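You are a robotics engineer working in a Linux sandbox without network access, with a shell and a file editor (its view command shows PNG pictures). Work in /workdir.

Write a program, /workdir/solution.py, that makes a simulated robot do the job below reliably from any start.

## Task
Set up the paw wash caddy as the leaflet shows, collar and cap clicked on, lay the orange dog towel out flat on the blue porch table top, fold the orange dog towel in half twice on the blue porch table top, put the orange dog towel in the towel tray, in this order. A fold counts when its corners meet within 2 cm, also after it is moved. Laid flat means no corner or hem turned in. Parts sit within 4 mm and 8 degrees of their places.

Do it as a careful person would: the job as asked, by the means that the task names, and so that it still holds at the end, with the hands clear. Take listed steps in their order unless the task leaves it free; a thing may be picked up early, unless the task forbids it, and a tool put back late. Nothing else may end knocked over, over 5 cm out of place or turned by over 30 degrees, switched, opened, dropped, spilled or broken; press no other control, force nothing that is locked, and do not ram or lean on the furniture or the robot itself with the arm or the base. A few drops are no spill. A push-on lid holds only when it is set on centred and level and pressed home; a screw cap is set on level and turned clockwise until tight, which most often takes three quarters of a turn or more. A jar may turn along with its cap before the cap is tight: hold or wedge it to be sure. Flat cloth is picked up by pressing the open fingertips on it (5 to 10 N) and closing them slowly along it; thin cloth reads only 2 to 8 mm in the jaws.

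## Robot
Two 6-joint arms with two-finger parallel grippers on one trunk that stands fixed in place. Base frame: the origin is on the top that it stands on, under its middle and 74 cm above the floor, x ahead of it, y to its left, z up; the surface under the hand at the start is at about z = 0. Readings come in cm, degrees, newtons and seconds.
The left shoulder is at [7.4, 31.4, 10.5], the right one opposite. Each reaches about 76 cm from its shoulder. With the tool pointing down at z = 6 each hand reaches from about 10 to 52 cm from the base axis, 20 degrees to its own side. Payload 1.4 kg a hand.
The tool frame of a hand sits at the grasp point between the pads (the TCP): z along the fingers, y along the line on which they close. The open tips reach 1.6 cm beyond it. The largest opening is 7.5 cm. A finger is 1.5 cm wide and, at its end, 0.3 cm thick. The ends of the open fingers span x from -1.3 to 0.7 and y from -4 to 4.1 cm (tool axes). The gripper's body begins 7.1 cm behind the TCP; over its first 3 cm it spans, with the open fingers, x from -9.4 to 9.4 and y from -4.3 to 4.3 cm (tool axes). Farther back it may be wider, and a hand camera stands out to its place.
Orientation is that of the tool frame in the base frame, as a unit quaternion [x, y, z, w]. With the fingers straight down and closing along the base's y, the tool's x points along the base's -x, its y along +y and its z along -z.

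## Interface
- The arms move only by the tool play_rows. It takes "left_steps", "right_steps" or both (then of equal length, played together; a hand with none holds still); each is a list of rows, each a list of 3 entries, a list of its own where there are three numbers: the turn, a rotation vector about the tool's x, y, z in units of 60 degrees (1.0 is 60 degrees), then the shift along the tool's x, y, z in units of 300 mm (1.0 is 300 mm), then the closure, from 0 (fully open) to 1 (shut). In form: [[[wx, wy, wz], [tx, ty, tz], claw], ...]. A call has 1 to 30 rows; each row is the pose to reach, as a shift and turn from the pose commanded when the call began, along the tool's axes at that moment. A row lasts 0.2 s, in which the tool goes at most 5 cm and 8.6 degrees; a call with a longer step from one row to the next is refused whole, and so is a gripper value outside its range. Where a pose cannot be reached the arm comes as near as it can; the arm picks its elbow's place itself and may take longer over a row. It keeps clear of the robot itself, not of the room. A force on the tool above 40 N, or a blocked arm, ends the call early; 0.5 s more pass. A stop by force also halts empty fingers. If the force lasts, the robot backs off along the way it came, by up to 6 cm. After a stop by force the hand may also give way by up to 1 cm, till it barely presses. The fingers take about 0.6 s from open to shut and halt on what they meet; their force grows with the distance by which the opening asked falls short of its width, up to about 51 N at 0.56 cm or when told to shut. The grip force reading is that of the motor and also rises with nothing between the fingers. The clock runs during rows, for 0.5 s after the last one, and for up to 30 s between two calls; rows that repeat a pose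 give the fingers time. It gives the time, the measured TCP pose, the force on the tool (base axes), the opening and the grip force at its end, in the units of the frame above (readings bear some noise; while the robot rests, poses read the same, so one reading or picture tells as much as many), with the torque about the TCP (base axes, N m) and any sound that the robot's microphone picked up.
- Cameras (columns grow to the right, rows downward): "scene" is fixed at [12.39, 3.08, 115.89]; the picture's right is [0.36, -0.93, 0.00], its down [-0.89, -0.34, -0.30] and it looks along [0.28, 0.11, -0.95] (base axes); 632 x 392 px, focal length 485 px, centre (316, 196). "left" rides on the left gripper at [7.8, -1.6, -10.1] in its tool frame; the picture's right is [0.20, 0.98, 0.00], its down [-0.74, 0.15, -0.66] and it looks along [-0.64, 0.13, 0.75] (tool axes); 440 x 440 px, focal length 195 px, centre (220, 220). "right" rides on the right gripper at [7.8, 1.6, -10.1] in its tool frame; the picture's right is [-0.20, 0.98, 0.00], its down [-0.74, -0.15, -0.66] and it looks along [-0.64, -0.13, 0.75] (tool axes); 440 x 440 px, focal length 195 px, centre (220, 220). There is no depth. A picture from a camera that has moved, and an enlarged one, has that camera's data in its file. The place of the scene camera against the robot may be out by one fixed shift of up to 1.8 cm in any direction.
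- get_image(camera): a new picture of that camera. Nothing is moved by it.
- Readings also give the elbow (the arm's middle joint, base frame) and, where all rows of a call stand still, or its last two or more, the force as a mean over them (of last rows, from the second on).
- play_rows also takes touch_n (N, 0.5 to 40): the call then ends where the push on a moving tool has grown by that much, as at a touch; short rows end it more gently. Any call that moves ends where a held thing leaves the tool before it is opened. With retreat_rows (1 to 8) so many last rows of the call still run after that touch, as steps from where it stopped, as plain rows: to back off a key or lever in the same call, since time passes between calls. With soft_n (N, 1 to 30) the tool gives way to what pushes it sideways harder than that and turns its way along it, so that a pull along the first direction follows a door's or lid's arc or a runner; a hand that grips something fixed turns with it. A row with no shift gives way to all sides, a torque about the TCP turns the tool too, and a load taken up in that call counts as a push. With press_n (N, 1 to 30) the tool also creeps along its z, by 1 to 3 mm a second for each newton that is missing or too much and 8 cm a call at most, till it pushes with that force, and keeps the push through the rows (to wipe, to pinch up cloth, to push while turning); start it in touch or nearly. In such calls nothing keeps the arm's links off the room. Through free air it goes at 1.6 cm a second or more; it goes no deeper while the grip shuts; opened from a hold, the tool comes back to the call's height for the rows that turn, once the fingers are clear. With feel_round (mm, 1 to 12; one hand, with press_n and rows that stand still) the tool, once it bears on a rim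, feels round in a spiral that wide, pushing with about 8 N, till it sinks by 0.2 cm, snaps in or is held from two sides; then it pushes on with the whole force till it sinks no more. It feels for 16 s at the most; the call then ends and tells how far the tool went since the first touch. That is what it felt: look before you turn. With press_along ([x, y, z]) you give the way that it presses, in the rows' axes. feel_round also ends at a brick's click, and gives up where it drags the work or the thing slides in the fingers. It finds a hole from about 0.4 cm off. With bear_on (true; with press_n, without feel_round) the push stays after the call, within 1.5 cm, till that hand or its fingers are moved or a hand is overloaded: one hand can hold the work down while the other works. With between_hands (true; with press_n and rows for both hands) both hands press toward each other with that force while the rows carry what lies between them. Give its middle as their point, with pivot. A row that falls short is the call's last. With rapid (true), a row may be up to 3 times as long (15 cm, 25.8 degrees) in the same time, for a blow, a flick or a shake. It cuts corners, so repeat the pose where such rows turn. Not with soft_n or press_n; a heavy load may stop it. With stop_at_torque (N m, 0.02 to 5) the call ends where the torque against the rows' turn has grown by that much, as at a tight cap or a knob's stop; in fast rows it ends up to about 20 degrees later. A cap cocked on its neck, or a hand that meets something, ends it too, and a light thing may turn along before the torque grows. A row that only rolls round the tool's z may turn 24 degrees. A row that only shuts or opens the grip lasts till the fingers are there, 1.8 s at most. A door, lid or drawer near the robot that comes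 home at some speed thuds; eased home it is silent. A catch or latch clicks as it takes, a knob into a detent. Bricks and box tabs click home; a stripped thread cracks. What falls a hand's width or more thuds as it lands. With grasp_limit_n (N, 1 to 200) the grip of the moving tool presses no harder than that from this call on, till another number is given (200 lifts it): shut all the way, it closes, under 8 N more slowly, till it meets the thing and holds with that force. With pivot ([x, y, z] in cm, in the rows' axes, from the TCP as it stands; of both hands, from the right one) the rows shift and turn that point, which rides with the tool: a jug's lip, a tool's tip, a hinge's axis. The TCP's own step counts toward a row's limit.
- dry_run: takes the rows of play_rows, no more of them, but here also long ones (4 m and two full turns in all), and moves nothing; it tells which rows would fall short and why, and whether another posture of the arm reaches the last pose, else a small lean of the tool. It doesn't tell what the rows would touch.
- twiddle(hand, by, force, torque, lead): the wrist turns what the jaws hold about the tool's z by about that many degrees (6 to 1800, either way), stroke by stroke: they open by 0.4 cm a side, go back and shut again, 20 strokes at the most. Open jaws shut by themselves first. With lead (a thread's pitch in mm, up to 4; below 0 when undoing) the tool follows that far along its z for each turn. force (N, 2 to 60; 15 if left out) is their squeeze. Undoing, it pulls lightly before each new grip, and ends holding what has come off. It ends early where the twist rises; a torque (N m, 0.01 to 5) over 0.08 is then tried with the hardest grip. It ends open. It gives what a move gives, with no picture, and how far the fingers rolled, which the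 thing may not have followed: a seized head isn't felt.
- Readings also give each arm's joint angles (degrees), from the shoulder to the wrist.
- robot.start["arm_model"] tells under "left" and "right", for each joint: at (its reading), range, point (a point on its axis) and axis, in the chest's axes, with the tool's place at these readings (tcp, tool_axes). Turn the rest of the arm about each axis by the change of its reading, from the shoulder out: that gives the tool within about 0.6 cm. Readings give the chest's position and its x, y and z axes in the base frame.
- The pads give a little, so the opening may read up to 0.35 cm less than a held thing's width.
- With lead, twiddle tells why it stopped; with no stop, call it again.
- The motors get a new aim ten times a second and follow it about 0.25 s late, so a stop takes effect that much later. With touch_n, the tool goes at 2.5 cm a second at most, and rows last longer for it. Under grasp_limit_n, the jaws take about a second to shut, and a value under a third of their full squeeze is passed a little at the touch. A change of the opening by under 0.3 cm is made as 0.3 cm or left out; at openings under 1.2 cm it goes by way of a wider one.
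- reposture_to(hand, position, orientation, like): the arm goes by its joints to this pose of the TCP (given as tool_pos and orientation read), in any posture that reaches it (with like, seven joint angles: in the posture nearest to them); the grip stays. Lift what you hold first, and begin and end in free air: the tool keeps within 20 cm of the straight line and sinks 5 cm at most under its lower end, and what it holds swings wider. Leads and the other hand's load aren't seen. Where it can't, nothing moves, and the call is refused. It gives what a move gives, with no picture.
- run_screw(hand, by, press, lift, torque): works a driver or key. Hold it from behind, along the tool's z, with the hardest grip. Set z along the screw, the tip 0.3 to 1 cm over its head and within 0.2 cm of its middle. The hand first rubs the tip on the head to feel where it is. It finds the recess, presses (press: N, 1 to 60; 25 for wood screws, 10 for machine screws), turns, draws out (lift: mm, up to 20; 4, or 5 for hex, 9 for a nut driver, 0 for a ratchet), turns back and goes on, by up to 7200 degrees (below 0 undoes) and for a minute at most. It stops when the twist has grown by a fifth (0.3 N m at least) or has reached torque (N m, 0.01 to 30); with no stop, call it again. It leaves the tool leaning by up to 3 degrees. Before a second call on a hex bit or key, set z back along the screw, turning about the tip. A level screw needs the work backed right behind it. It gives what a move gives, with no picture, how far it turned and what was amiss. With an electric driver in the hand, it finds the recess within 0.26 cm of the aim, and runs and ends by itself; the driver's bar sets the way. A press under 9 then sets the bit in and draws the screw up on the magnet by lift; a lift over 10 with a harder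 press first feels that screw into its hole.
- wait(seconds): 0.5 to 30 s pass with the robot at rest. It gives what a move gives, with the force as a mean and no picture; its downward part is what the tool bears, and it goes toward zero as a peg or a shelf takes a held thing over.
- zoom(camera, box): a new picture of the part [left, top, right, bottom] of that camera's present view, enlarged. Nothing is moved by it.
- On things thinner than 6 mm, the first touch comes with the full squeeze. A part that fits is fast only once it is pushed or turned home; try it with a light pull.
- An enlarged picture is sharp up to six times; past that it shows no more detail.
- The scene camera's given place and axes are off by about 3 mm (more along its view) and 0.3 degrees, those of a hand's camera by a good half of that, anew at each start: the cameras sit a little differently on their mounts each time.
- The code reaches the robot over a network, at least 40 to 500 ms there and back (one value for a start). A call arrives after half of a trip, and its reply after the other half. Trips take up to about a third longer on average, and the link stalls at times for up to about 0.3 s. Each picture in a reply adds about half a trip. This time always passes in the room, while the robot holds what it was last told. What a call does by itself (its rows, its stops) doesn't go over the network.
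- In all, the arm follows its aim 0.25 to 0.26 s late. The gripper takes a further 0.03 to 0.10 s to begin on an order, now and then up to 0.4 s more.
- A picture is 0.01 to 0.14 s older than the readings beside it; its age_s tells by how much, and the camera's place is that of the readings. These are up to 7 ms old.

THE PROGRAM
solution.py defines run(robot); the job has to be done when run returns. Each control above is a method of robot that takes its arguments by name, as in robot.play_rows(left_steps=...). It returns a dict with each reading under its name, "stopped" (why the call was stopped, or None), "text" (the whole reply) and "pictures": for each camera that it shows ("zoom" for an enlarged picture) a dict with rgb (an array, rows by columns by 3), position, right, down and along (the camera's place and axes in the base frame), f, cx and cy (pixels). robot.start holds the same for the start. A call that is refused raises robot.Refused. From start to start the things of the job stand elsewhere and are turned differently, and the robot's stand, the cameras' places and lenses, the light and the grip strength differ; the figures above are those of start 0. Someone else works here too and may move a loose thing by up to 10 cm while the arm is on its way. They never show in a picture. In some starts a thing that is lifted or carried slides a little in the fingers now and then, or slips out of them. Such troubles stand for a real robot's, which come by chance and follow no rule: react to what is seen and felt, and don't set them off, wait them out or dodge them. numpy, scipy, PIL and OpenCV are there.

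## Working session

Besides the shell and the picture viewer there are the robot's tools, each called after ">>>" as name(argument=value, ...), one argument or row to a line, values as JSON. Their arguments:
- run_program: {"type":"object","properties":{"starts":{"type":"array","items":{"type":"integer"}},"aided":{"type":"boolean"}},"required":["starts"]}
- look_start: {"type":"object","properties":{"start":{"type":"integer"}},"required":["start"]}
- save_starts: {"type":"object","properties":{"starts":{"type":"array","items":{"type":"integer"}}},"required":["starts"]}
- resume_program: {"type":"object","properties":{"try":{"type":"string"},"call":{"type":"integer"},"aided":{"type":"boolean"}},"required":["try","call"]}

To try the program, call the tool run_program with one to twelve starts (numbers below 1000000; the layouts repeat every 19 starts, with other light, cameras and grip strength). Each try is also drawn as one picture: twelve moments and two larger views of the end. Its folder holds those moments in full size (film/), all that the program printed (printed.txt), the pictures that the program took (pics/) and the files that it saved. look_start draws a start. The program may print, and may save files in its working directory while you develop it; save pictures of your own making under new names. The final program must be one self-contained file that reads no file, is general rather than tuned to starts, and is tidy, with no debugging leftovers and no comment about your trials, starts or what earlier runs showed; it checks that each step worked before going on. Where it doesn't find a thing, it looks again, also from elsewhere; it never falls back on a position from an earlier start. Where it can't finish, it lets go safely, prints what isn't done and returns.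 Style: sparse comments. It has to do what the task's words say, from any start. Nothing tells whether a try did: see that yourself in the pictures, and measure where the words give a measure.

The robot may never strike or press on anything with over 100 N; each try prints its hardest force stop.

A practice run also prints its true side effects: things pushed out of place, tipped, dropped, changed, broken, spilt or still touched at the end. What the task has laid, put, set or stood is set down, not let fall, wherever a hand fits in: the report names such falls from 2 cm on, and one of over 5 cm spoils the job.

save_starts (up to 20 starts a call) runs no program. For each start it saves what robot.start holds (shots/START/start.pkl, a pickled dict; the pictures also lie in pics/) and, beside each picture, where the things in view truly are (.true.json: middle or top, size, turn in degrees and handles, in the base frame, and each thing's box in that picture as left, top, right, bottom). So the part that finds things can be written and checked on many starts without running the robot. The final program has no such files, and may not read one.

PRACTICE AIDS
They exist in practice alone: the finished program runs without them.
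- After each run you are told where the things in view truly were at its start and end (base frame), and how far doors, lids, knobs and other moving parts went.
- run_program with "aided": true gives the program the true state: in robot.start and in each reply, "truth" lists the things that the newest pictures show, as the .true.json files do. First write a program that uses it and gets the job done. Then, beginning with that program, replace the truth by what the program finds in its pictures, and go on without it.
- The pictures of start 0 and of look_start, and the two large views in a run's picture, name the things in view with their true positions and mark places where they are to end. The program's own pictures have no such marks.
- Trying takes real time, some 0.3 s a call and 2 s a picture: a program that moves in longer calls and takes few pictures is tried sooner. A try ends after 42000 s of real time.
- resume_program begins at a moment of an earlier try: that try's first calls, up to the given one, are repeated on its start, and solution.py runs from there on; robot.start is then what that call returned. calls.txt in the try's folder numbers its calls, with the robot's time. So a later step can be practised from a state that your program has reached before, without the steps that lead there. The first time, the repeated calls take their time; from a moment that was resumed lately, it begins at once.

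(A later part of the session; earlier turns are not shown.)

>>> run_program(
  starts=[300,301,302,303,304,305,306,307,308,309,310,311],
  aided=false,
)

```text
start 300: the program ran to its end; ended at 1140 s after 563 calls; force stops 0; side effects: none; picture: runs/147_start300/film.png
truly, at the start (base frame, cm): paw washer middle [45.7, 15.4, 4.1], turned -65.0 degrees; paw soap middle [27.4, 25.9, 5.0], turned -28.0 degrees; paw balm stick middle [31.8, 35.3, 3.8], turned -84.0 degrees; mud brush middle [36.7, 50.0, 3.5], turned -19.0 degrees; bristle liner middle [37.2, 35.2, 4.5], turned -96.0 degrees; splash collar middle [27.7, 50.8, 1.4], turned 16.0 degrees; balm cap middle [33.3, 18.8, 1.1], turned 70.0 degrees; orange dog towel middle [45.4, -6.2, 2.0], its own corners [[48.1, -9.2, 0.3], [58.0, -3.4, 0.3], [50.1, -19.7, 0.3], [29.3, -14.8, 0.5]], 38% lying open; blue porch table top top [57.5, 0.0, 0.0], turned -180.0 degrees; tray top [40.0, -35.0, 0.4], turned -90.0 degrees; towel tray middle [40.0, -35.0, 1.5], turned -90.0 degrees; paw wash caddy middle [50.0, 29.5, 1.5], turned -90.0 degrees
truly, at the end (base frame, cm): paw washer middle [53.4, 32.8, 4.6], turned -39.0 degrees; paw soap middle [54.4, 25.2, 5.5], turned -53.0 degrees; paw balm stick middle [46.3, 25.0, 4.3], turned -101.0 degrees; mud brush middle [45.7, 32.6, 4.0], turned -48.0 degrees; bristle liner middle [53.3, 32.7, 5.4], turned -51.0 degrees; splash collar middle [53.4, 32.8, 8.9], turned -23.0 degrees; balm cap middle [46.3, 25.0, 7.5], turned 85.0 degrees; orange dog towel middle [40.9, -34.6, 1.6], its own corners [[30.3, -39.4, 1.8], [31.0, -40.7, 2.3], [31.3, -40.9, 0.7], [30.4, -39.9, 1.3]], 26% lying open; blue porch table top top [57.5, 0.0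, 0.0], turned -180.0 degrees; tray top [40.0, -35.0, 0.4], turned -90.0 degrees; paw wash caddy middle [50.3, 29.4, 1.5], turned -89.0 degrees; towel tray middle [40.0, -35.0, 1.5], turned -90.0 degrees
Spreading the towel goes on after this: the towel slipped out of the fingers
Fold 1: 2 corners within 1.50 cm
Fold 1: 1 corners within 0.00 cm
Fold 2: 4 corners within 1.30 cm
Tray: 4 corners within 1.66 cm
Done: setting up the caddy, laying the towel flat, the first fold, the second fold, putting the towel in the tray

start 301: the program ran to its end; ended at 10735 s after 4812 calls; force stops 0; side effects: none; picture: runs/147_start301/film.png
truly, at the start (base frame, cm): paw washer middle [30.3, 20.0, 4.1], turned 67.0 degrees; paw soap middle [27.6, 36.8, 5.0], turned -40.0 degrees; paw balm stick middle [37.8, 28.5, 3.8], turned -23.0 degrees; mud brush middle [31.1, 53.1, 3.5], turned -59.0 degrees; bristle liner middle [37.7, 34.7, 4.5], turned -111.0 degrees; splash collar middle [45.2, 48.1, 1.4], turned -128.0 degrees; balm cap middle [27.7, 43.5, 1.1], turned -32.0 degrees; orange dog towel middle [36.2, -3.3, 2.3], its own corners [[39.1, -7.5, 0.3], [49.7, -2.4, 0.3], [40.7, -5.4, 5.9], [19.2, -12.7, 0.3]], 27% lying open; blue porch table top top [57.5, 0.0, 0.0], turned -180.0 degrees; tray top [40.0, -35.0, 0.4], turned -90.0 degrees; towel tray middle [40.0, -35.0, 1.5], turned -90.0 degrees; paw wash caddy middle [50.0, 29.5, 1.5], turned -90.0 degrees
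truly, at the end (base frame, cm): paw washer middle [53.2, 32.7, 4.6], turned 92.0 degrees; paw soap middle [54.3, 25.2, 5.5], turned -93.0 degrees; paw balm stick middle [46.3, 25.0, 4.3], turned -26.0 degrees; mud brush middle [45.5, 32.7, 4.0], turned -95.0 degrees; bristle liner middle [53.1, 32.6, 5.4], turned -149.0 degrees; splash collar middle [53.2, 32.7, 8.9], turned -150.0 degrees; balm cap middle [46.3, 25.0, 7.5], turned -71.0 degrees; orange dog towel middle [40.7, -33.7, 1.7], its own corners [[30.8, -39.8, 0.7], [32.1, -40.5, 1.4], [30.6, -40.0, 2.1], [32.1, -40.4, 2.4]], 26% lying open; blue porch table top top [57.5, 0.0, 0.0], turned -180.0 degrees; tray top [40.0, -35.0, 0.4], turned -90.0 degrees; paw wash caddy middle [50.1, 29.5, 1.5], turned -89.0 degrees; towel tray middle [40.0, -35.0, 1.5], turned -90.0 degrees
d 2: 4 corners within 0.98 cm
Tray: 3 corners within 0.98 cm
Folding the towel begins again after this: the corners do not meet
Fold 1: 2 corners within 1.42 cm
Fold 1: 1 corners within 0.00 cm
Fold 2: 3 corners within 2.47 cm
Folding the towel begins again after this: the corners do not meet
Spreading the towel goes on after this: the fingers missed the towel
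Fold 1: 2 corners within 1.70 cm
Fold 1: 1 corners within 0.00 cm
Fold 2: 4 corners within 0.58 cm
Tray: 4 corners within 2.15 cm
Folding the towel begins again after this: the corners do not meet
Fold 1: 2 corners within 1.00 cm
Fold 1: 1 corners within 0.00 cm
Fold 2: 4 corners within 3.21 cm
Folding the towel begins again after this: the corners do not meet
Fold 1: 1 corners within 0.00 cm
Folding the towel begins again after this: the corners do not meet
Fold 1: 2 corners within 0.42 cm
Fold 1: 2 corners within 0.72 cm
Fold 2: 3 corners within 3.11 cm
Folding the towel begins again after this: the corners do not meet
Fold 1: 2 corners within 1.94 cm
Folding the towel begins again after this: the corners do not meet
Fold 1: 1 corners within 0.00 cm
Folding the towel begins again after this: the corners do not meet
Fold 1: 2 corners within 1.36 cm
Fold 1: 2 corners within 0.60 cm
Fold 2: 3 corners within 1.43 cm
Tray: 3 corners within 1.70 cm
Folding the towel begins again after this: the corners do not meet
Fold 1: 2 corners within 1.92 cm
Fold 1: 1 corners within 0.00 cm
Fold 2: 3 corners within 2.01 cm
Folding the towel begins again after this: the corners do not meet
Spreading the towel goes on after this: the fingers missed the towel
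Fold 1: 2 corners within 2.12 cm
Folding the towel begins again after this: the corners do not meet
Fold 1: 2 corners within 1.21 cm
Fold 1: 1 corners within 0.00 cm
Fold 2: 3 corners within 2.41 cm
Folding the towel begins again after this: the corners do not meet
Spreading the towel goes on after this: the fingers missed the towel
Fold 1: 2 corners within 1.84 cm
Fold 1: 1 corners within 0.00 cm
Fold 2: 3 corners within 1.62 cm
Tray: 4 corners within 1.92 cm
Folding the towel begins again after this: the corners do not meet
Fold 1: 2 corners within 2.44 cm
Folding the towel begins again after this: the corners do not meet
Fold 1: 2 corners within 0.32 cm
Fold 1: 2 corners within 0.40 cm
Fold 2: 4 corners within 1.49 cm
Tray: 4 corners within 1.62 cm
Done: setting up the caddy, laying the towel flat, the first fold, the second fold, putting the towel in the tray

start 302: the program ran to its end; ended at 1439 s after 834 calls; force stops 0; side effects: none; picture: runs/147_start302/film.png
truly, at the start (base frame, cm): paw washer middle [47.3, 14.7, 4.1], turned -106.0 degrees; paw soap middle [22.6, 24.4, 5.0], turned -88.0 degrees; paw balm stick middle [27.7, 11.1, 3.8], turned -162.0 degrees; mud brush middle [29.0, 33.8, 3.5], turned -119.0 degrees; bristle liner middle [30.5, 26.0, 4.5], turned 25.0 degrees; splash collar middle [36.8, 48.6, 1.4], turned -166.0 degrees; balm cap middle [37.5, 13.2, 1.1], turned -142.0 degrees; orange dog towel middle [40.9, -4.5, 2.3], its own corners [[44.7, -7.5, 0.3], [53.1, 0.5, 0.3], [43.8, -4.0, 6.4], [29.0, -17.9, 0.8]], 24% lying open; blue porch table top top [57.5, 0.0, 0.0], turned -180.0 degrees; tray top [40.0, -35.0, 0.4], turned -90.0 degrees; towel tray middle [40.0, -35.0, 1.5], turned -90.0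 degrees; paw wash caddy middle [50.0, 29.5, 1.5], turned -90.0 degrees; leaflet middle [79.7, 24.8, 13.3], turned -100.0 degrees
truly, at the end (base frame, cm): paw washer middle [53.3, 32.7, 4.6], turned -82.0 degrees; paw soap middle [54.3, 25.2, 5.5], turned -135.0 degrees; paw balm stick middle [46.4, 25.0, 4.3], turned -128.0 degrees; mud brush middle [45.4, 32.6, 4.0], turned -145.0 degrees; bristle liner middle [53.2, 32.6, 5.4], turned -2.0 degrees; splash collar middle [53.3, 32.7, 8.9], turned 166.0 degrees; balm cap middle [46.4, 25.0, 7.5], turned -121.0 degrees; orange dog towel middle [40.5, -34.9, 1.7], its own corners [[30.4, -41.1, 0.8], [30.1, -40.6, 1.2], [29.9, -39.8, 1.8], [30.6, -40.7, 2.3]], 26% lying open; blue porch table top top [57.5, 0.0, 0.0], turned -180.0 degrees; tray top [40.0, -35.0, 0.4], turned -90.0 degrees; paw wash caddy middle [50.2, 29.5, 1.5], turned -89.0 degrees; towel tray middle [40.0, -35.0, 1.5], turned -90.0 degrees
Fold 1: 2 corners within 1.22 cm
Fold 1: 2 corners within 0.28 cm
Fold 2: 4 corners within 1.60 cm
Tray: 4 corners within 1.92 cm
Folding the towel begins again after this: the corners do not meet
Spreading the towel goes on after this: the fingers missed the towel
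Fold 1: 2 corners within 2.66 cm
Folding the towel begins again after this: the corners do not meet
Fold 1: 2 corners within 1.20 cm
Fold 1: 1 corners within 0.00 cm
Fold 2: 4 corners within 1.34 cm
Tray: 4 corners within 1.43 cm
Done: setting up the caddy, laying the towel flat, the first fold, the second fold, putting the towel in the tray

start 303: the program ran to its end; ended at 5786 s after 2802 calls; force stops 0; side effects: none; picture: runs/147_start303/film.png
truly, at the start (base frame, cm): paw washer middle [35.3, 30.5, 4.1], turned 83.0 degrees; paw soap middle [47.7, 14.7, 5.0], turned 70.0 degrees; paw balm stick middle [26.7, 29.4, 3.8], turned -65.0 degrees; mud brush middle [46.9, 46.0, 3.5], turned 24.0 degrees; bristle liner middle [29.7, 8.1, 4.5], turned -111.0 degrees; splash collar middle [33.4, 39.4, 1.4], turned 160.0 degrees; balm cap middle [25.5, 42.9, 1.1], turned -122.0 degrees; orange dog towel middle [45.2, -5.7, 2.3], its own corners [[49.9, -9.0, 0.3], [58.1, -1.7, 0.3], [49.7, -7.5, 5.8], [30.0, -17.0, 0.5]], 26% lying open; blue porch table top top [57.5, 0.0, 0.0], turned -180.0 degrees; tray top [40.0, -35.0, 0.4], turned -90.0 degrees; towel tray middle [40.0, -35.0, 1.5], turned -90.0 degrees; paw wash caddy middle [50.0, 29.5, 1.5], turned -90.0 degrees
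truly, at the end (base frame, cm): paw washer middle [53.2, 33.0, 4.6], turned 81.0 degrees; paw soap middle [54.3, 25.2, 5.5], turned 83.0 degrees; paw balm stick middle [46.1, 25.1, 4.3], turned -100.0 degrees; mud brush middle [45.4, 32.7, 4.0], turned 7.0 degrees; bristle liner middle [53.1, 32.9, 5.4], turned -62.0 degrees; splash collar middle [53.2, 33.0, 8.9], turned 144.0 degrees; balm cap middle [46.1, 25.1, 7.5], turned -163.0 degrees; orange dog towel middle [39.9, -34.2, 1.6], its own corners [[30.0, -39.7, 1.3], [29.5, -40.7, 0.7], [30.8, -41.0, 2.6], [30.2, -40.7, 1.7]], 27% lying open; blue porch table top top [57.5, 0.0, 0.0], turned -180.0 degrees; tray top [40.0, -35.0, 0.4], turned -90.0 degrees; paw wash caddy middle [50.2, 29.5, 1.5], turned -89.0 degrees; towel tray middle [40.0, -35.0, 1.5], turned -90.0 degrees
Fold 1: 2 corners within 1.53 cm
Fold 1: 1 corners within 0.00 cm
Fold 2: 1 corners within 0.00 cm
Folding the towel begins again after this: the corners do not meet
Fold 1: 2 corners within 3.26 cm
Folding the towel begins again after this: the corners do not meet
Fold 1: 2 corners within 0.70 cm
Fold 1: 1 corners within 0.00 cm
Fold 2: 4 corners within 2.11 cm
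Folding the towel begins again after this: the corners do not meet
Spreading the towel goes on after this: the fingers missed the towel
Fold 1: 2 corners within 2.95 cm
Folding the towel begins again after this: the corners do not meet
Fold 1: 2 corners within 1.12 cm
Fold 1: 1 corners within 0.00 cm
Fold 2: 4 corners within 2.04 cm
Folding the towel begins again after this: the corners do not meet
Fold 1: 2 corners within 1.43 cm
Fold 1: 1 corners within 0.00 cm
Fold 2: 3 corners within 1.20 cm
Tray: 2 corners within 0.40 cm
Folding the towel begins again after this: the corners do not meet
Fold 1: 2 corners within 0.00 cm
Fold 1: 2 corners within 0.00 cm
Fold 2: 2 corners within 1.60 cm
Folding the towel begins again after this: the corners do not meet
Fold 1: 2 corners within 1.44 cm
Fold 1: 1 corners within 0.00 cm
Fold 2: 2 corners within 1.66 cm
Folding the towel begins again after this: the corners do not meet
Fold 1: 2 corners within 1.64 cm
Fold 1: 2 corners within 1.55 cm
Fold 2: 3 corners within 1.93 cm
Folding the towel begins again after this: the corners do not meet
Fold 1: 2 corners within 1.84 cm
Fold 1: 1 corners within 0.00 cm
Fold 2: 2 corners within 1.30 cm
Folding the towel begins again after this: the corners do not meet
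Spreading the towel goes on after this: the towel slipped out of the fingers
Spreading the towel goes on after this: the left hand cannot reach [31. 15.  5.]
Fold 1: 2 corners within 1.14 cm
Fold 1: 2 corners within 0.63 cm
Fold 2: 4 corners within 2.55 cm
Folding the towel begins again after this: the corners do not meet
Fold 1: 2 corners within 1.68 cm
Fold 1: 2 corners within 0.32 cm
Fold 2: 3 corners within 1.17 cm
Tray: 4 corners within 1.50 cm
Done: setting up the caddy, laying the towel flat, the first fold, the second fold, putting the towel in the tray

start 304: the program ran to its end; ended at 2603 s after 1313 calls; force stops 0; side effects: none; picture: runs/147_start304/film.png
truly, at the start (base frame, cm): paw washer middle [33.2, 16.3, 4.1], turned -171.0 degrees; paw soap middle [40.1, 14.3, 5.0], turned -91.0 degrees; paw balm stick middle [25.1, 26.0, 3.8], turned -87.0 degrees; mud brush middle [35.9, 61.5, 3.5], turned -83.0 degrees; bristle liner middle [35.2, 34.5, 4.5], turned 108.0 degrees; splash collar middle [41.6, 52.7, 1.4], turned 80.0 degrees; balm cap middle [37.3, 44.9, 1.1], turned -124.0 degrees; orange dog towel middle [43.2, -6.3, 2.2], its own corners [[46.9, -9.4, 0.3], [55.0, -4.7, 0.3], [47.7, -6.1, 3.4], [32.2, -20.8, 0.3]], 28% lying open; blue porch table top top [57.5, 0.0, 0.0], turned -180.0 degrees; tray top [40.0, -35.0, 0.4], turned -90.0 degrees; towel tray middle [40.0, -35.0, 1.5], turned -90.0 degrees; paw wash caddy middle [50.0, 29.5, 1.5], turned -90.0 degrees
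truly, at the end (base frame, cm): paw washer middle [53.3, 32.8, 4.6], turned -138.0 degrees; paw soap middle [54.3, 25.2, 5.5], turned -73.0 degrees; paw balm stick middle [46.3, 25.1, 4.3], turned -112.0 degrees; mud brush middle [45.5, 32.7, 4.0], turned -126.0 degrees; bristle liner middle [53.2, 32.8, 5.4], turned 105.0 degrees; splash collar middle [53.3, 32.8, 8.9], turned 52.0 degrees; balm cap middle [46.3, 25.1, 7.5], turned -156.0 degrees; orange dog towel middle [40.7, -33.3, 1.5], its own corners [[30.2, -38.4, 1.2], [30.8, -39.2, 0.8], [31.3, -39.3, 2.7], [29.7, -38.7, 2.3]], 26% lying open; blue porch table top top [57.5, 0.0, 0.0], turned -180.0 degrees; tray top [40.0, -35.0, 0.4], turned -90.0 degrees; paw wash caddy middle [50.2, 29.5, 1.5], turned -89.0 degrees; towel tray middle [40.0, -35.0, 1.5], turned -90.0 degrees
Fold 1: 2 corners within 1.00 cm
Fold 1: 1 corners within 0.00 cm
Fold 2: 4 corners within 3.45 cm
Folding the towel begins again after this: the corners do not meet
Fold 1: 2 corners within 2.06 cm
Folding the towel begins again after this: the corners do not meet
Fold 1: 2 corners within 2.02 cm
Folding the towel begins again after this: the corners do not meet
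Fold 1: 2 corners within 1.77 cm
Fold 1: 2 corners within 0.36 cm
Fold 2: 4 corners within 3.79 cm
Folding the towel begins again after this: the corners do not meet
Spreading the towel goes on after this: the fingers missed the towel
Fold 1: 2 corners within 1.70 cm
Fold 1: 2 corners within 0.30 cm
Fold 2: 4 corners within 2.82 cm
Folding the towel begins again after this: the corners do not meet
Fold 1: 2 corners within 1.56 cm
Fold 1: 2 corners within 0.67 cm
Fold 2: 4 corners within 1.80 cm
Tray: 4 corners within 1.71 cm
Done: setting up the caddy, laying the towel flat, the first fold, the second fold, putting the towel in the tray

start 305: the program ran to its end; ended at 970 s after 573 calls; force stops 0; side effects: none; picture: runs/147_start305/film.png
truly, at the start (base frame, cm): paw washer middle [35.4, 25.7, 4.1], turned -41.0 degrees; paw soap middle [37.3, 17.8, 5.0], turned -82.0 degrees; paw balm stick middle [24.9, 28.3, 3.8], turned 156.0 degrees; mud brush middle [42.4, 42.4, 3.5], turned 105.0 degrees; bristle liner middle [32.1, 35.5, 4.5], turned -106.0 degrees; splash collar middle [28.6, 49.1, 1.4], turned -148.0 degrees; balm cap middle [42.7, 52.8, 1.1], turned -133.0 degrees; orange dog towel middle [42.1, -5.3, 2.3], its own corners [[46.0, -7.9, 0.3], [51.5, 2.0, 0.3], [47.5, -4.9, 6.5], [37.0, -19.8, 0.5]], 25% lying open; blue porch table top top [57.5, 0.0, 0.0], turned -180.0 degrees; tray top [40.0, -35.0, 0.4], turned -90.0 degrees; towel tray middle [40.0, -35.0, 1.5], turned -90.0 degrees; paw wash caddy middle [50.0, 29.5, 1.5], turned -90.0 degrees
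truly, at the end (base frame, cm): paw washer middle [53.5, 32.8, 4.6], turned 12.0 degrees; paw soap middle [54.5, 25.2, 5.5], turned -66.0 degrees; paw balm stick middle [46.6, 24.8, 4.3], turned 115.0 degrees; mud brush middle [45.7, 32.6, 4.0], turned 90.0 degrees; bristle liner middle [53.4, 32.7, 5.4], turned -112.0 degrees; splash collar middle [53.5, 32.8, 8.9], turned 174.0 degrees; balm cap middle [46.6, 24.8, 7.5], turned -173.0 degrees; orange dog towel middle [40.4, -34.4, 1.7], its own corners [[30.8, -40.2, 2.1], [31.0, -40.8, 2.6], [31.0, -41.3, 0.7], [31.1, -40.7, 1.7]], 26% lying open; blue porch table top top [57.5, 0.0, 0.0], turned -180.0 degrees; tray top [40.0, -35.0, 0.4], turned -90.0 degrees; paw wash caddy middle [50.4, 29.3, 1.5], turned -89.0 degrees; towel tray middle [40.0, -35.0, 1.5], turned -90.0 degrees; leaflet middle [72.4, 24.0, 13.3], turned -96.0 degrees
Spreading the towel goes on after this: the towel slipped out of the fingers
Fold 1: 2 corners within 1.70 cm
Fold 1: 2 corners within 0.20 cm
Fold 2: 4 corners within 1.14 cm
Tray: 4 corners within 1.04 cm
Done: setting up the caddy, laying the towel flat, the first fold, the second fold, putting the towel in the tray

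start 306: the program ran to its end; ended at 2631 s after 1226 calls; force stops 0; side effects: none; picture: runs/147_start306/film.png
truly, at the start (base frame, cm): paw washer middle [25.9, 12.1, 4.1], turned 2.0 degrees; paw soap middle [31.5, 32.7, 5.0], turned 131.0 degrees; paw balm stick middle [37.3, 16.5, 3.8], turned 30.0 degrees; mud brush middle [45.9, 17.1, 3.5], turned 145.0 degrees; bristle liner middle [24.3, 31.6, 4.5], turned 85.0 degrees; splash collar middle [53.5, 45.2, 1.4], turned 125.0 degrees; balm cap middle [40.5, 58.3, 1.1], turned -74.0 degrees; orange dog towel middle [39.3, -4.0, 2.3], its own corners [[42.2, -6.6, 0.4], [51.3, -1.4, 0.3], [44.8, -5.9, 2.0], [25.8, -17.2, 1.2]], 27% lying open; blue porch table top top [57.5, 0.0, 0.0], turned -180.0 degrees; tray top [40.0, -35.0, 0.4], turned -90.0 degrees; towel tray middle [40.0, -35.0, 1.5], turned -90.0 degrees; paw wash caddy middle [50.0, 29.5, 1.5], turned -90.0 degrees
truly, at the end (base frame, cm): paw washer middle [53.3, 32.8, 4.6], turned 43.0 degrees; paw soap middle [54.2, 25.3, 5.5], turned 110.0 degrees; paw balm stick middle [46.2, 25.2, 4.3], turned 45.0 degrees; mud brush middle [45.4, 32.7, 4.0], turned 166.0 degrees; bristle liner middle [53.2, 32.8, 5.4], turned 42.0 degrees; splash collar middle [53.3, 32.8, 8.9], turned 111.0 degrees; balm cap middle [46.2, 25.2, 7.5], turned -121.0 degrees; orange dog towel middle [40.5, -34.6, 1.8], its own corners [[31.3, -40.7, 1.9], [30.7, -40.2, 2.1], [31.4, -41.3, 0.7], [31.5, -40.2, 1.3]], 24% lying open; blue porch table top top [57.5, 0.0, 0.0], turned -180.0 degrees; tray top [40.0, -35.0, 0.4], turned -90.0 degrees; towel tray middle [40.0, -35.0, 1.5], turned -90.0 degrees; paw wash caddy middle [50.1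, 29.5, 1.5], turned -90.0 degrees
Fold 1: 2 corners within 1.24 cm
Fold 1: 1 corners within 0.00 cm
Fold 2: 4 corners within 1.50 cm
Tray: 4 corners within 2.82 cm
Folding the towel begins again after this: the corners do not meet
Fold 1: 2 corners within 1.39 cm
Fold 1: 1 corners within 0.00 cm
Fold 2: 2 corners within 1.30 cm
Folding the towel begins again after this: the corners do not meet
Fold 1: 2 corners within 1.87 cm
Fold 1: 1 corners within 0.00 cm
Fold 2: 4 corners within 1.20 cm
Tray: 4 corners within 1.36 cm
Done: setting up the caddy, laying the towel flat, the first fold, the second fold, putting the towel in the tray

start 307: the program ran to its end; ended at 1870 s after 832 calls; force stops 0; side effects: none; picture: runs/147_start307/film.png
truly, at the start (base frame, cm): paw washer middle [35.2, 34.6, 4.1], turned 52.0 degrees; paw soap middle [30.8, 25.4, 5.0], turned -177.0 degrees; paw balm stick middle [34.9, 18.6, 3.8], turned -42.0 degrees; mud brush middle [26.9, 38.0, 3.5], turned 85.0 degrees; bristle liner middle [37.3, 10.0, 4.5], turned -123.0 degrees; splash collar middle [43.3, 43.8, 1.4], turned 8.0 degrees; balm cap middle [27.6, 30.7, 1.1], turned -114.0 degrees; orange dog towel middle [45.0, -1.4, 2.2], its own corners [[47.9, -4.6, 0.3], [57.4, 1.2, 0.3], [49.7, -1.9, 4.3], [31.8, -15.3, 1.2]], 28% lying open; blue porch table top top [57.5, 0.0, 0.0], turned -180.0 degrees; tray top [40.0, -35.0, 0.4], turned -90.0 degrees; towel tray middle [40.0, -35.0, 1.5], turned -90.0 degrees; paw wash caddy middle [50.0, 29.5, 1.5], turned -90.0 degrees; leaflet middle [74.1, 29.0, 13.3], turned -87.0 degrees
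truly, at the end (base frame, cm): paw washer middle [53.3, 32.9, 4.6], turned 47.0 degrees; paw soap middle [54.3, 25.2, 5.5], turned 176.0 degrees; paw balm stick middle [46.2, 24.9, 4.3], turned -26.0 degrees; mud brush middle [45.5, 32.8, 4.0], turned 50.0 degrees; bristle liner middle [53.3, 33.0, 5.4], turned -88.0 degrees; splash collar middle [53.3, 32.9, 8.9], turned -8.0 degrees; balm cap middle [46.2, 24.9, 7.5], turned -144.0 degrees; orange dog towel middle [41.3, -33.9, 1.6], its own corners [[31.3, -40.7, 1.3], [32.0, -41.4, 0.7], [32.7, -40.9, 3.0], [31.4, -40.5, 2.0]], 26% lying open; blue porch table top top [57.5, 0.0, 0.0], turned -180.0 degrees; tray top [40.0, -35.0, 0.4], turned -90.0 degrees; towel tray middle [40.0, -35.0, 1.5], turned -90.0 degrees; paw wash caddy middle [50.2, 29.4, 1.5], turned -89.0 degrees
Fitting the liner goes on after this: the left hand cannot reach [55. 34. 19.]
Spreading the towel goes on after this: the fingers missed the towel
Fold 1: 2 corners within 1.70 cm
Fold 1: 2 corners within 0.58 cm
Fold 2: 4 corners within 1.98 cm
Folding the towel begins again after this: the corners do not meet
Fold 1: 2 corners within 1.55 cm
Fold 1: 2 corners within 1.08 cm
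Fold 2: 4 corners within 1.52 cm
Tray: 4 corners within 1.32 cm
Done: setting up the caddy, laying the towel flat, the first fold, the second fold, putting the towel in the tray

start 308: the program ran to its end; ended at 1718 s after 859 calls; force stops 0; side effects: none; picture: runs/147_start308/film.png
truly, at the start (base frame, cm): paw washer middle [32.0, 25.2, 4.1], turned -89.0 degrees; paw soap middle [32.0, 7.6, 5.0], turned -179.0 degrees; paw balm stick middle [43.2, 9.4, 3.8], turned -41.0 degrees; mud brush middle [32.2, 38.1, 3.5], turned -168.0 degrees; bristle liner middle [34.8, 32.0, 4.5], turned 176.0 degrees; splash collar middle [45.3, 48.6, 1.4], turned -81.0 degrees; balm cap middle [38.2, 41.3, 1.1], turned 52.0 degrees; orange dog towel middle [47.0, 2.2, 2.3], its own corners [[51.4, -0.2, 0.3], [57.6, 9.7, 0.3], [50.7, 2.9, 4.2], [37.4, -12.6, 2.9]], 27% lying open; blue porch table top top [57.5, 0.0, 0.0], turned -180.0 degrees; tray top [40.0, -35.0, 0.4], turned -90.0 degrees; towel tray middle [40.0, -35.0, 1.5], turned -90.0 degrees; paw wash caddy middle [50.0, 29.5, 1.5], turned -90.0 degrees; leaflet middle [72.4, 21.9, 13.3], turned -89.0 degrees
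truly, at the end (base frame, cm): paw washer middle [53.1, 32.9, 4.6], turned -126.0 degrees; paw soap middle [54.1, 25.1, 5.5], turned -144.0 degrees; paw balm stick middle [46.1, 25.2, 4.3], turned 40.0 degrees; mud brush middle [45.3, 32.8, 4.0], turned 178.0 degrees; bristle liner middle [53.2, 32.8, 5.4], turned 172.0 degrees; splash collar middle [53.1, 32.9, 8.9], turned -103.0 degrees; balm cap middle [46.1, 25.2, 7.5], turned 26.0 degrees; orange dog towel middle [40.7, -34.0, 1.7], its own corners [[31.2, -40.9, 1.4], [31.0, -41.4, 0.9], [31.8, -40.0, 3.1], [30.6, -40.2, 2.7]], 27% lying open; blue porch table top top [57.5, 0.0, 0.0], turned -180.0 degrees; tray top [40.0, -35.0, 0.4], turned -90.0 degrees; paw wash caddy middle [50.0, 29.5, 1.5], turned -90.0 degrees; leaflet middle [72.4, 21.9, 13.3], turned -89.0 degrees
Spreading the towel goes on after this: the fingers missed the towel
Spreading the towel goes on after this: the fingers missed the towel
Fold 1: 2 corners within 2.36 cm
Folding the towel begins again after this: the corners do not meet
Fold 1: 2 corners within 2.06 cm
Folding the towel begins again after this: the corners do not meet
Spreading the towel goes on after this: the towel slipped out of the fingers
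Fold 1: 2 corners within 1.20 cm
Fold 1: 1 corners within 0.00 cm
Fold 2: 4 corners within 1.86 cm
Tray: 4 corners within 1.70 cm
Done: setting up the caddy, laying the towel flat, the first fold, the second fold, putting the towel in the tray

start 309: the program ran to its end; ended at 5037 s after 2613 calls; force stops 0; side effects: none; picture: runs/147_start309/film.png
truly, at the start (base frame, cm): paw washer middle [45.1, 16.4, 4.1], turned 170.0 degrees; paw soap middle [25.8, 9.4, 5.0], turned -90.0 degrees; paw balm stick middle [34.1, 25.6, 3.8], turned -173.0 degrees; mud brush middle [22.5, 56.5, 3.5], turned 172.0 degrees; bristle liner middle [36.5, 13.9, 4.5], turned 174.0 degrees; splash collar middle [41.2, 45.6, 1.4], turned -108.0 degrees; balm cap middle [27.9, 33.3, 1.1], turned 99.0 degrees; orange dog towel middle [41.3, 0.7, 2.2], its own corners [[44.5, -2.1, 0.6], [53.6, 2.4, 0.3], [45.4, -0.1, 3.0], [29.4, -13.2, 1.2]], 28% lying open; tray top [35.0, -35.0, 0.4], turned -90.0 degrees; paw wash caddy middle [45.0, 29.5, 1.5], turned -90.0 degrees; towel tray middle [35.0, -35.0, 1.5], turned -90.0 degrees; leaflet middle [69.8, 22.8, 13.3], turned -75.0 degrees
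truly, at the end (base frame, cm): paw washer middle [48.2, 33.0, 4.6], turned -170.0 degrees; paw soap middle [48.9, 25.4, 5.5], turned -50.0 degrees; paw balm stick middle [40.9, 25.3, 4.3], turned 175.0 degrees; mud brush middle [40.4, 32.9, 4.0], turned 120.0 degrees; bristle liner middle [48.2, 33.0, 5.4], turned -157.0 degrees; splash collar middle [48.2, 33.0, 8.9], turned -130.0 degrees; balm cap middle [40.9, 25.3, 7.5], turned 63.0 degrees; orange dog towel middle [35.5, -34.0, 1.8], its own corners [[26.2, -41.2, 0.7], [26.9, -41.3, 1.2], [27.0, -41.2, 2.3], [27.6, -40.7, 3.0]], 26% lying open; blue porch table top top [52.5, 0.0, 0.0], turned -180.0 degrees; tray top [35.0, -35.0, 0.4], turned -90.0 degrees; towel tray middle [35.0, -35.0, 1.5], turned -90.0 degrees; paw wash caddy middle [45.0, 29.5, 1.5], turned -90.0 degrees
Fold 1: 2 corners within 2.14 cm
Folding the towel begins again after this: the corners do not meet
Fold 1: 2 corners within 1.53 cm
Fold 1: 1 corners within 0.00 cm
Fold 2: 3 corners within 1.77 cm
Tray: 4 corners within 2.33 cm
Folding the towel begins again after this: the corners do not meet
Spreading the towel goes on after this: the towel slipped out of the fingers
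Folding the towel begins again after this: the fold is not straight
Folding the towel begins again after this: the fold is not straight
Fold 1: 2 corners within 1.65 cm
Fold 1: 2 corners within 0.10 cm
Fold 2: 3 corners within 0.50 cm
Tray: 2 corners within 2.51 cm
Folding the towel begins again after this: the corners do not meet
Fold 1: 2 corners within 1.60 cm
Fold 1: 1 corners within 0.00 cm
Fold 2: 4 corners within 0.81 cm
Tray: 1 corners within 0.00 cm
Folding the towel begins again after this: the corners do not meet
Spreading the towel goes on after this: the towel slipped out of the fingers
Folding the towel begins again after this: the fold is not straight
Folding the towel begins again after this: the fold is not straight
Spreading the towel goes on after this: the fingers missed the towel
Fold 1: 2 corners within 1.84 cm
Fold 1: 2 corners within 0.00 cm
Fold 2: 4 corners within 1.35 cm
Tray: 4 corners within 1.52 cm
Done: setting up the caddy, laying the towel flat, the first fold, the second fold, putting the towel in the tray

start 310: the program ran to its end; ended at 2748 s after 1400 calls; force stops 0; side effects: none; picture: runs/147_start310/film.png
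truly, at the start (base frame, cm): paw washer middle [28.8, 6.8, 4.1], turned 82.0 degrees; paw soap middle [32.3, 22.9, 5.0], turned -176.0 degrees; paw balm stick middle [28.1, 36.0, 3.8], turned -41.0 degrees; mud brush middle [37.9, 56.8, 3.5], turned 138.0 degrees; bristle liner middle [44.8, 17.1, 4.5], turned 93.0 degrees; splash collar middle [31.0, 44.6, 1.4], turned -93.0 degrees; balm cap middle [44.1, 45.2, 1.1], turned 156.0 degrees; orange dog towel middle [43.7, -0.2, 2.2], its own corners [[48.7, -1.5, 0.3], [53.8, 6.9, 0.3], [49.3, 1.4, 2.0], [39.4, -17.4, 0.4]], 28% lying open; blue porch table top top [57.5, 0.0, 0.0], turned -180.0 degrees; tray top [40.0, -35.0, 0.4], turned -90.0 degrees; towel tray middle [40.0, -35.0, 1.5], turned -90.0 degrees; paw wash caddy middle [50.0, 29.5, 1.5], turned -90.0 degrees
truly, at the end (base frame, cm): paw washer middle [53.1, 33.0, 4.6], turned 130.0 degrees; paw soap middle [54.0, 25.3, 5.5], turned -166.0 degrees; paw balm stick middle [46.1, 25.1, 4.3], turned -83.0 degrees; mud brush middle [45.4, 32.8, 4.0], turned 103.0 degrees; bristle liner middle [53.0, 32.9, 5.4], turned 102.0 degrees; splash collar middle [53.1, 33.0, 8.9], turned -123.0 degrees; balm cap middle [46.1, 25.1, 7.5], turned 128.0 degrees; orange dog towel middle [41.2, -33.7, 1.8], its own corners [[31.9, -40.3, 1.2], [32.5, -40.7, 0.7], [32.7, -40.0, 2.7], [31.7, -40.2, 1.9]], 25% lying open; blue porch table top top [57.5, 0.0, 0.0], turned -180.0 degrees; tray top [40.0, -35.0, 0.4], turned -90.0 degrees; paw wash caddy middle [50.0, 29.5, 1.5], turned -90.0 degrees; towel tray middle [40.0, -35.0, 1.5], turned -90.0 degrees
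Fitting the cap goes on after this: a part was moved
Spreading the towel goes on after this: the fingers missed the towel
Fold 1: 2 corners within 1.17 cm
Fold 1: 2 corners within 0.45 cm
Fold 2: 4 corners within 1.46 cm
Tray: 4 corners within 2.33 cm
Folding the towel begins again after this: the corners do not meet
Fold 1: 2 corners within 1.66 cm
Fold 1: 1 corners within 0.00 cm
Fold 2: 4 corners within 1.77 cm
Tray: 3 corners within 1.91 cm
Folding the towel begins again after this: the corners do not meet
Fold 1: 2 corners within 1.61 cm
Fold 1: 2 corners within 0.76 cm
Fold 2: 4 corners within 1.10 cm
Tray: 4 corners within 2.64 cm
Folding the towel begins again after this: the corners do not meet
Fold 1: 2 corners within 1.80 cm
Fold 1: 1 corners within 0.00 cm
Fold 2: 4 corners within 0.86 cm
Tray: 4 corners within 1.02 cm
Done: setting up the caddy, laying the towel flat, the first fold, the second fold, putting the towel in the tray

start 311: the program ran to its end; ended at 1385 s after 705 calls; force stops 0; side effects: none; picture: runs/147_start311/film.png
truly, at the start (base frame, cm): paw washer middle [37.5, 13.5, 4.1], turned -61.0 degrees; paw soap middle [29.3, 29.3, 5.0], turned -107.0 degrees; paw balm stick middle [23.2, 35.7, 3.8], turned -153.0 degrees; mud brush middle [51.0, 46.2, 3.5], turned 173.0 degrees; bristle liner middle [29.8, 17.1, 4.5], turned -91.0 degrees; splash collar middle [29.0, 43.2, 1.4], turned 119.0 degrees; balm cap middle [36.3, 27.1, 1.1], turned 67.0 degrees; orange dog towel middle [39.3, 2.3, 2.3], its own corners [[41.1, -0.6, 0.3], [51.2, 4.8, 0.3], [43.4, 2.4, 4.2], [28.6, -11.6, 1.8]], 26% lying open; blue porch table top top [57.5, 0.0, 0.0], turned -180.0 degrees; tray top [40.0, -35.0, 0.4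], turned -90.0 degrees; towel tray middle [40.0, -35.0, 1.5], turned -90.0 degrees; paw wash caddy middle [50.0, 29.5, 1.5], turned -90.0 degrees
truly, at the end (base frame, cm): paw washer middle [53.2, 32.8, 4.6], turned 11.0 degrees; paw soap middle [54.2, 25.3, 5.5], turned -132.0 degrees; paw balm stick middle [46.2, 25.0, 4.3], turned 131.0 degrees; mud brush middle [45.3, 32.7, 4.0], turned 158.0 degrees; bristle liner middle [53.1, 32.9, 5.4], turned -58.0 degrees; splash collar middle [53.2, 32.8, 8.9], turned 101.0 degrees; balm cap middle [46.2, 25.0, 7.5], turned 65.0 degrees; orange dog towel middle [41.0, -34.2, 1.7], its own corners [[30.8, -40.5, 1.2], [31.0, -41.2, 0.7], [31.6, -40.3, 2.9], [31.3, -40.4, 1.9]], 27% lying open; blue porch table top top [57.5, 0.0, 0.0], turned -180.0 degrees; tray top [40.0, -35.0, 0.4], turned -90.0 degrees; paw wash caddy middle [50.1, 29.5, 1.5], turned -90.0 degrees; towel tray middle [40.0, -35.0, 1.5], turned -90.0 degrees
Fold 1: 2 corners within 1.71 cm
Fold 1: 2 corners within 0.58 cm
Fold 2: 4 corners within 1.90 cm
Folding the towel begins again after this: the corners do not meet
Fold 1: 2 corners within 1.57 cm
Fold 1: 1 corners within 0.00 cm
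Fold 2: 3 corners within 0.86 cm
Tray: 4 corners within 1.08 cm
Done: setting up the caddy, laying the towel flat, the first fold, the second fold, putting the towel in the tray
```

```bash
cd /workdir && cmp solution.py lab/final_a.py && echo same; ls runs | tail -20; for s in 300 301 302 303 304 305 306 307 308 309 310 311; do echo "== $s"; grep -ciE "slip|lost|left the" runs/147_start$s/printed.txt; tail -n 3 runs/147_start$s/printed.txt; done; ls runs/147_start300
```

```text
same
146_start170
146_start171
146_start172
146_start173
146_start174
146_start175
146_start176
146_start177
147_start300
147_start301
147_start302
147_start303
147_start304
147_start305
147_start306
147_start307
147_start308
147_start309
147_start310
147_start311
== 300
1
Fold 2: 4 corners within 1.30 cm
Tray: 4 corners within 1.66 cm
Done: setting up the caddy, laying the towel flat, the first fold, the second fold, putting the towel in the tray
== 301
0
Fold 2: 4 corners within 1.49 cm
Tray: 4 corners within 1.62 cm
Done: setting up the caddy, laying the towel flat, the first fold, the second fold, putting the towel in the tray
== 302
0
Fold 2: 4 corners within 1.34 cm
Tray: 4 corners within 1.43 cm
Done: setting up the caddy, laying the towel flat, the first fold, the second fold, putting the towel in the tray
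== 303
1
Fold 2: 3 corners within 1.17 cm
Tray: 4 corners within 1.50 cm
Done: setting up the caddy, laying the towel flat, the first fold, the second fold, putting the towel in the tray
== 304
0
Fold 2: 4 corners within 1.80 cm
Tray: 4 corners within 1.71 cm
Done: setting up the caddy, laying the towel flat, the first fold, the second fold, putting the towel in the tray
== 305
1
Fold 2: 4 corners within 1.14 cm
Tray: 4 corners within 1.04 cm
Done: setting up the caddy, laying the towel flat, the first fold, the second fold, putting the towel in the tray
== 306
0
Fold 2: 4 corners within 1.20 cm
Tray: 4 corners within 1.36 cm
Done: setting up the caddy, laying the towel flat, the first fold, the second fold, putting the towel in the tray
== 307
0
Fold 2: 4 corners within 1.52 cm
Tray: 4 corners within 1.32 cm
Done: setting up the caddy, laying the towel flat, the first fold, the second fold, putting the towel in the tray
== 308
1
Fold 2: 4 corners within 1.86 cm
Tray: 4 corners within 1.70 cm
Done: setting up the caddy, laying the towel flat, the first fold, the second fold, putting the towel in the tray
== 309
2
Fold 2: 4 corners within 1.35 cm
Tray: 4 corners within 1.52 cm
Done: setting up the caddy, laying the towel flat, the first fold, the second fold, putting the towel in the tray
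== 310
0
Fold 2: 4 corners within 0.86 cm
Tray: 4 corners within 1.02 cm
Done: setting up the caddy, laying the towel flat, the first fold, the second fold, putting the towel in the tray
== 311
0
Fold 2: 3 corners within 0.86 cm
Tray: 4 corners within 1.08 cm
Done: setting up the caddy, laying the towel flat, the first fold, the second fold, putting the towel in the tray
calls.txt
film
film.png
pics
printed.txt
solution.py
```

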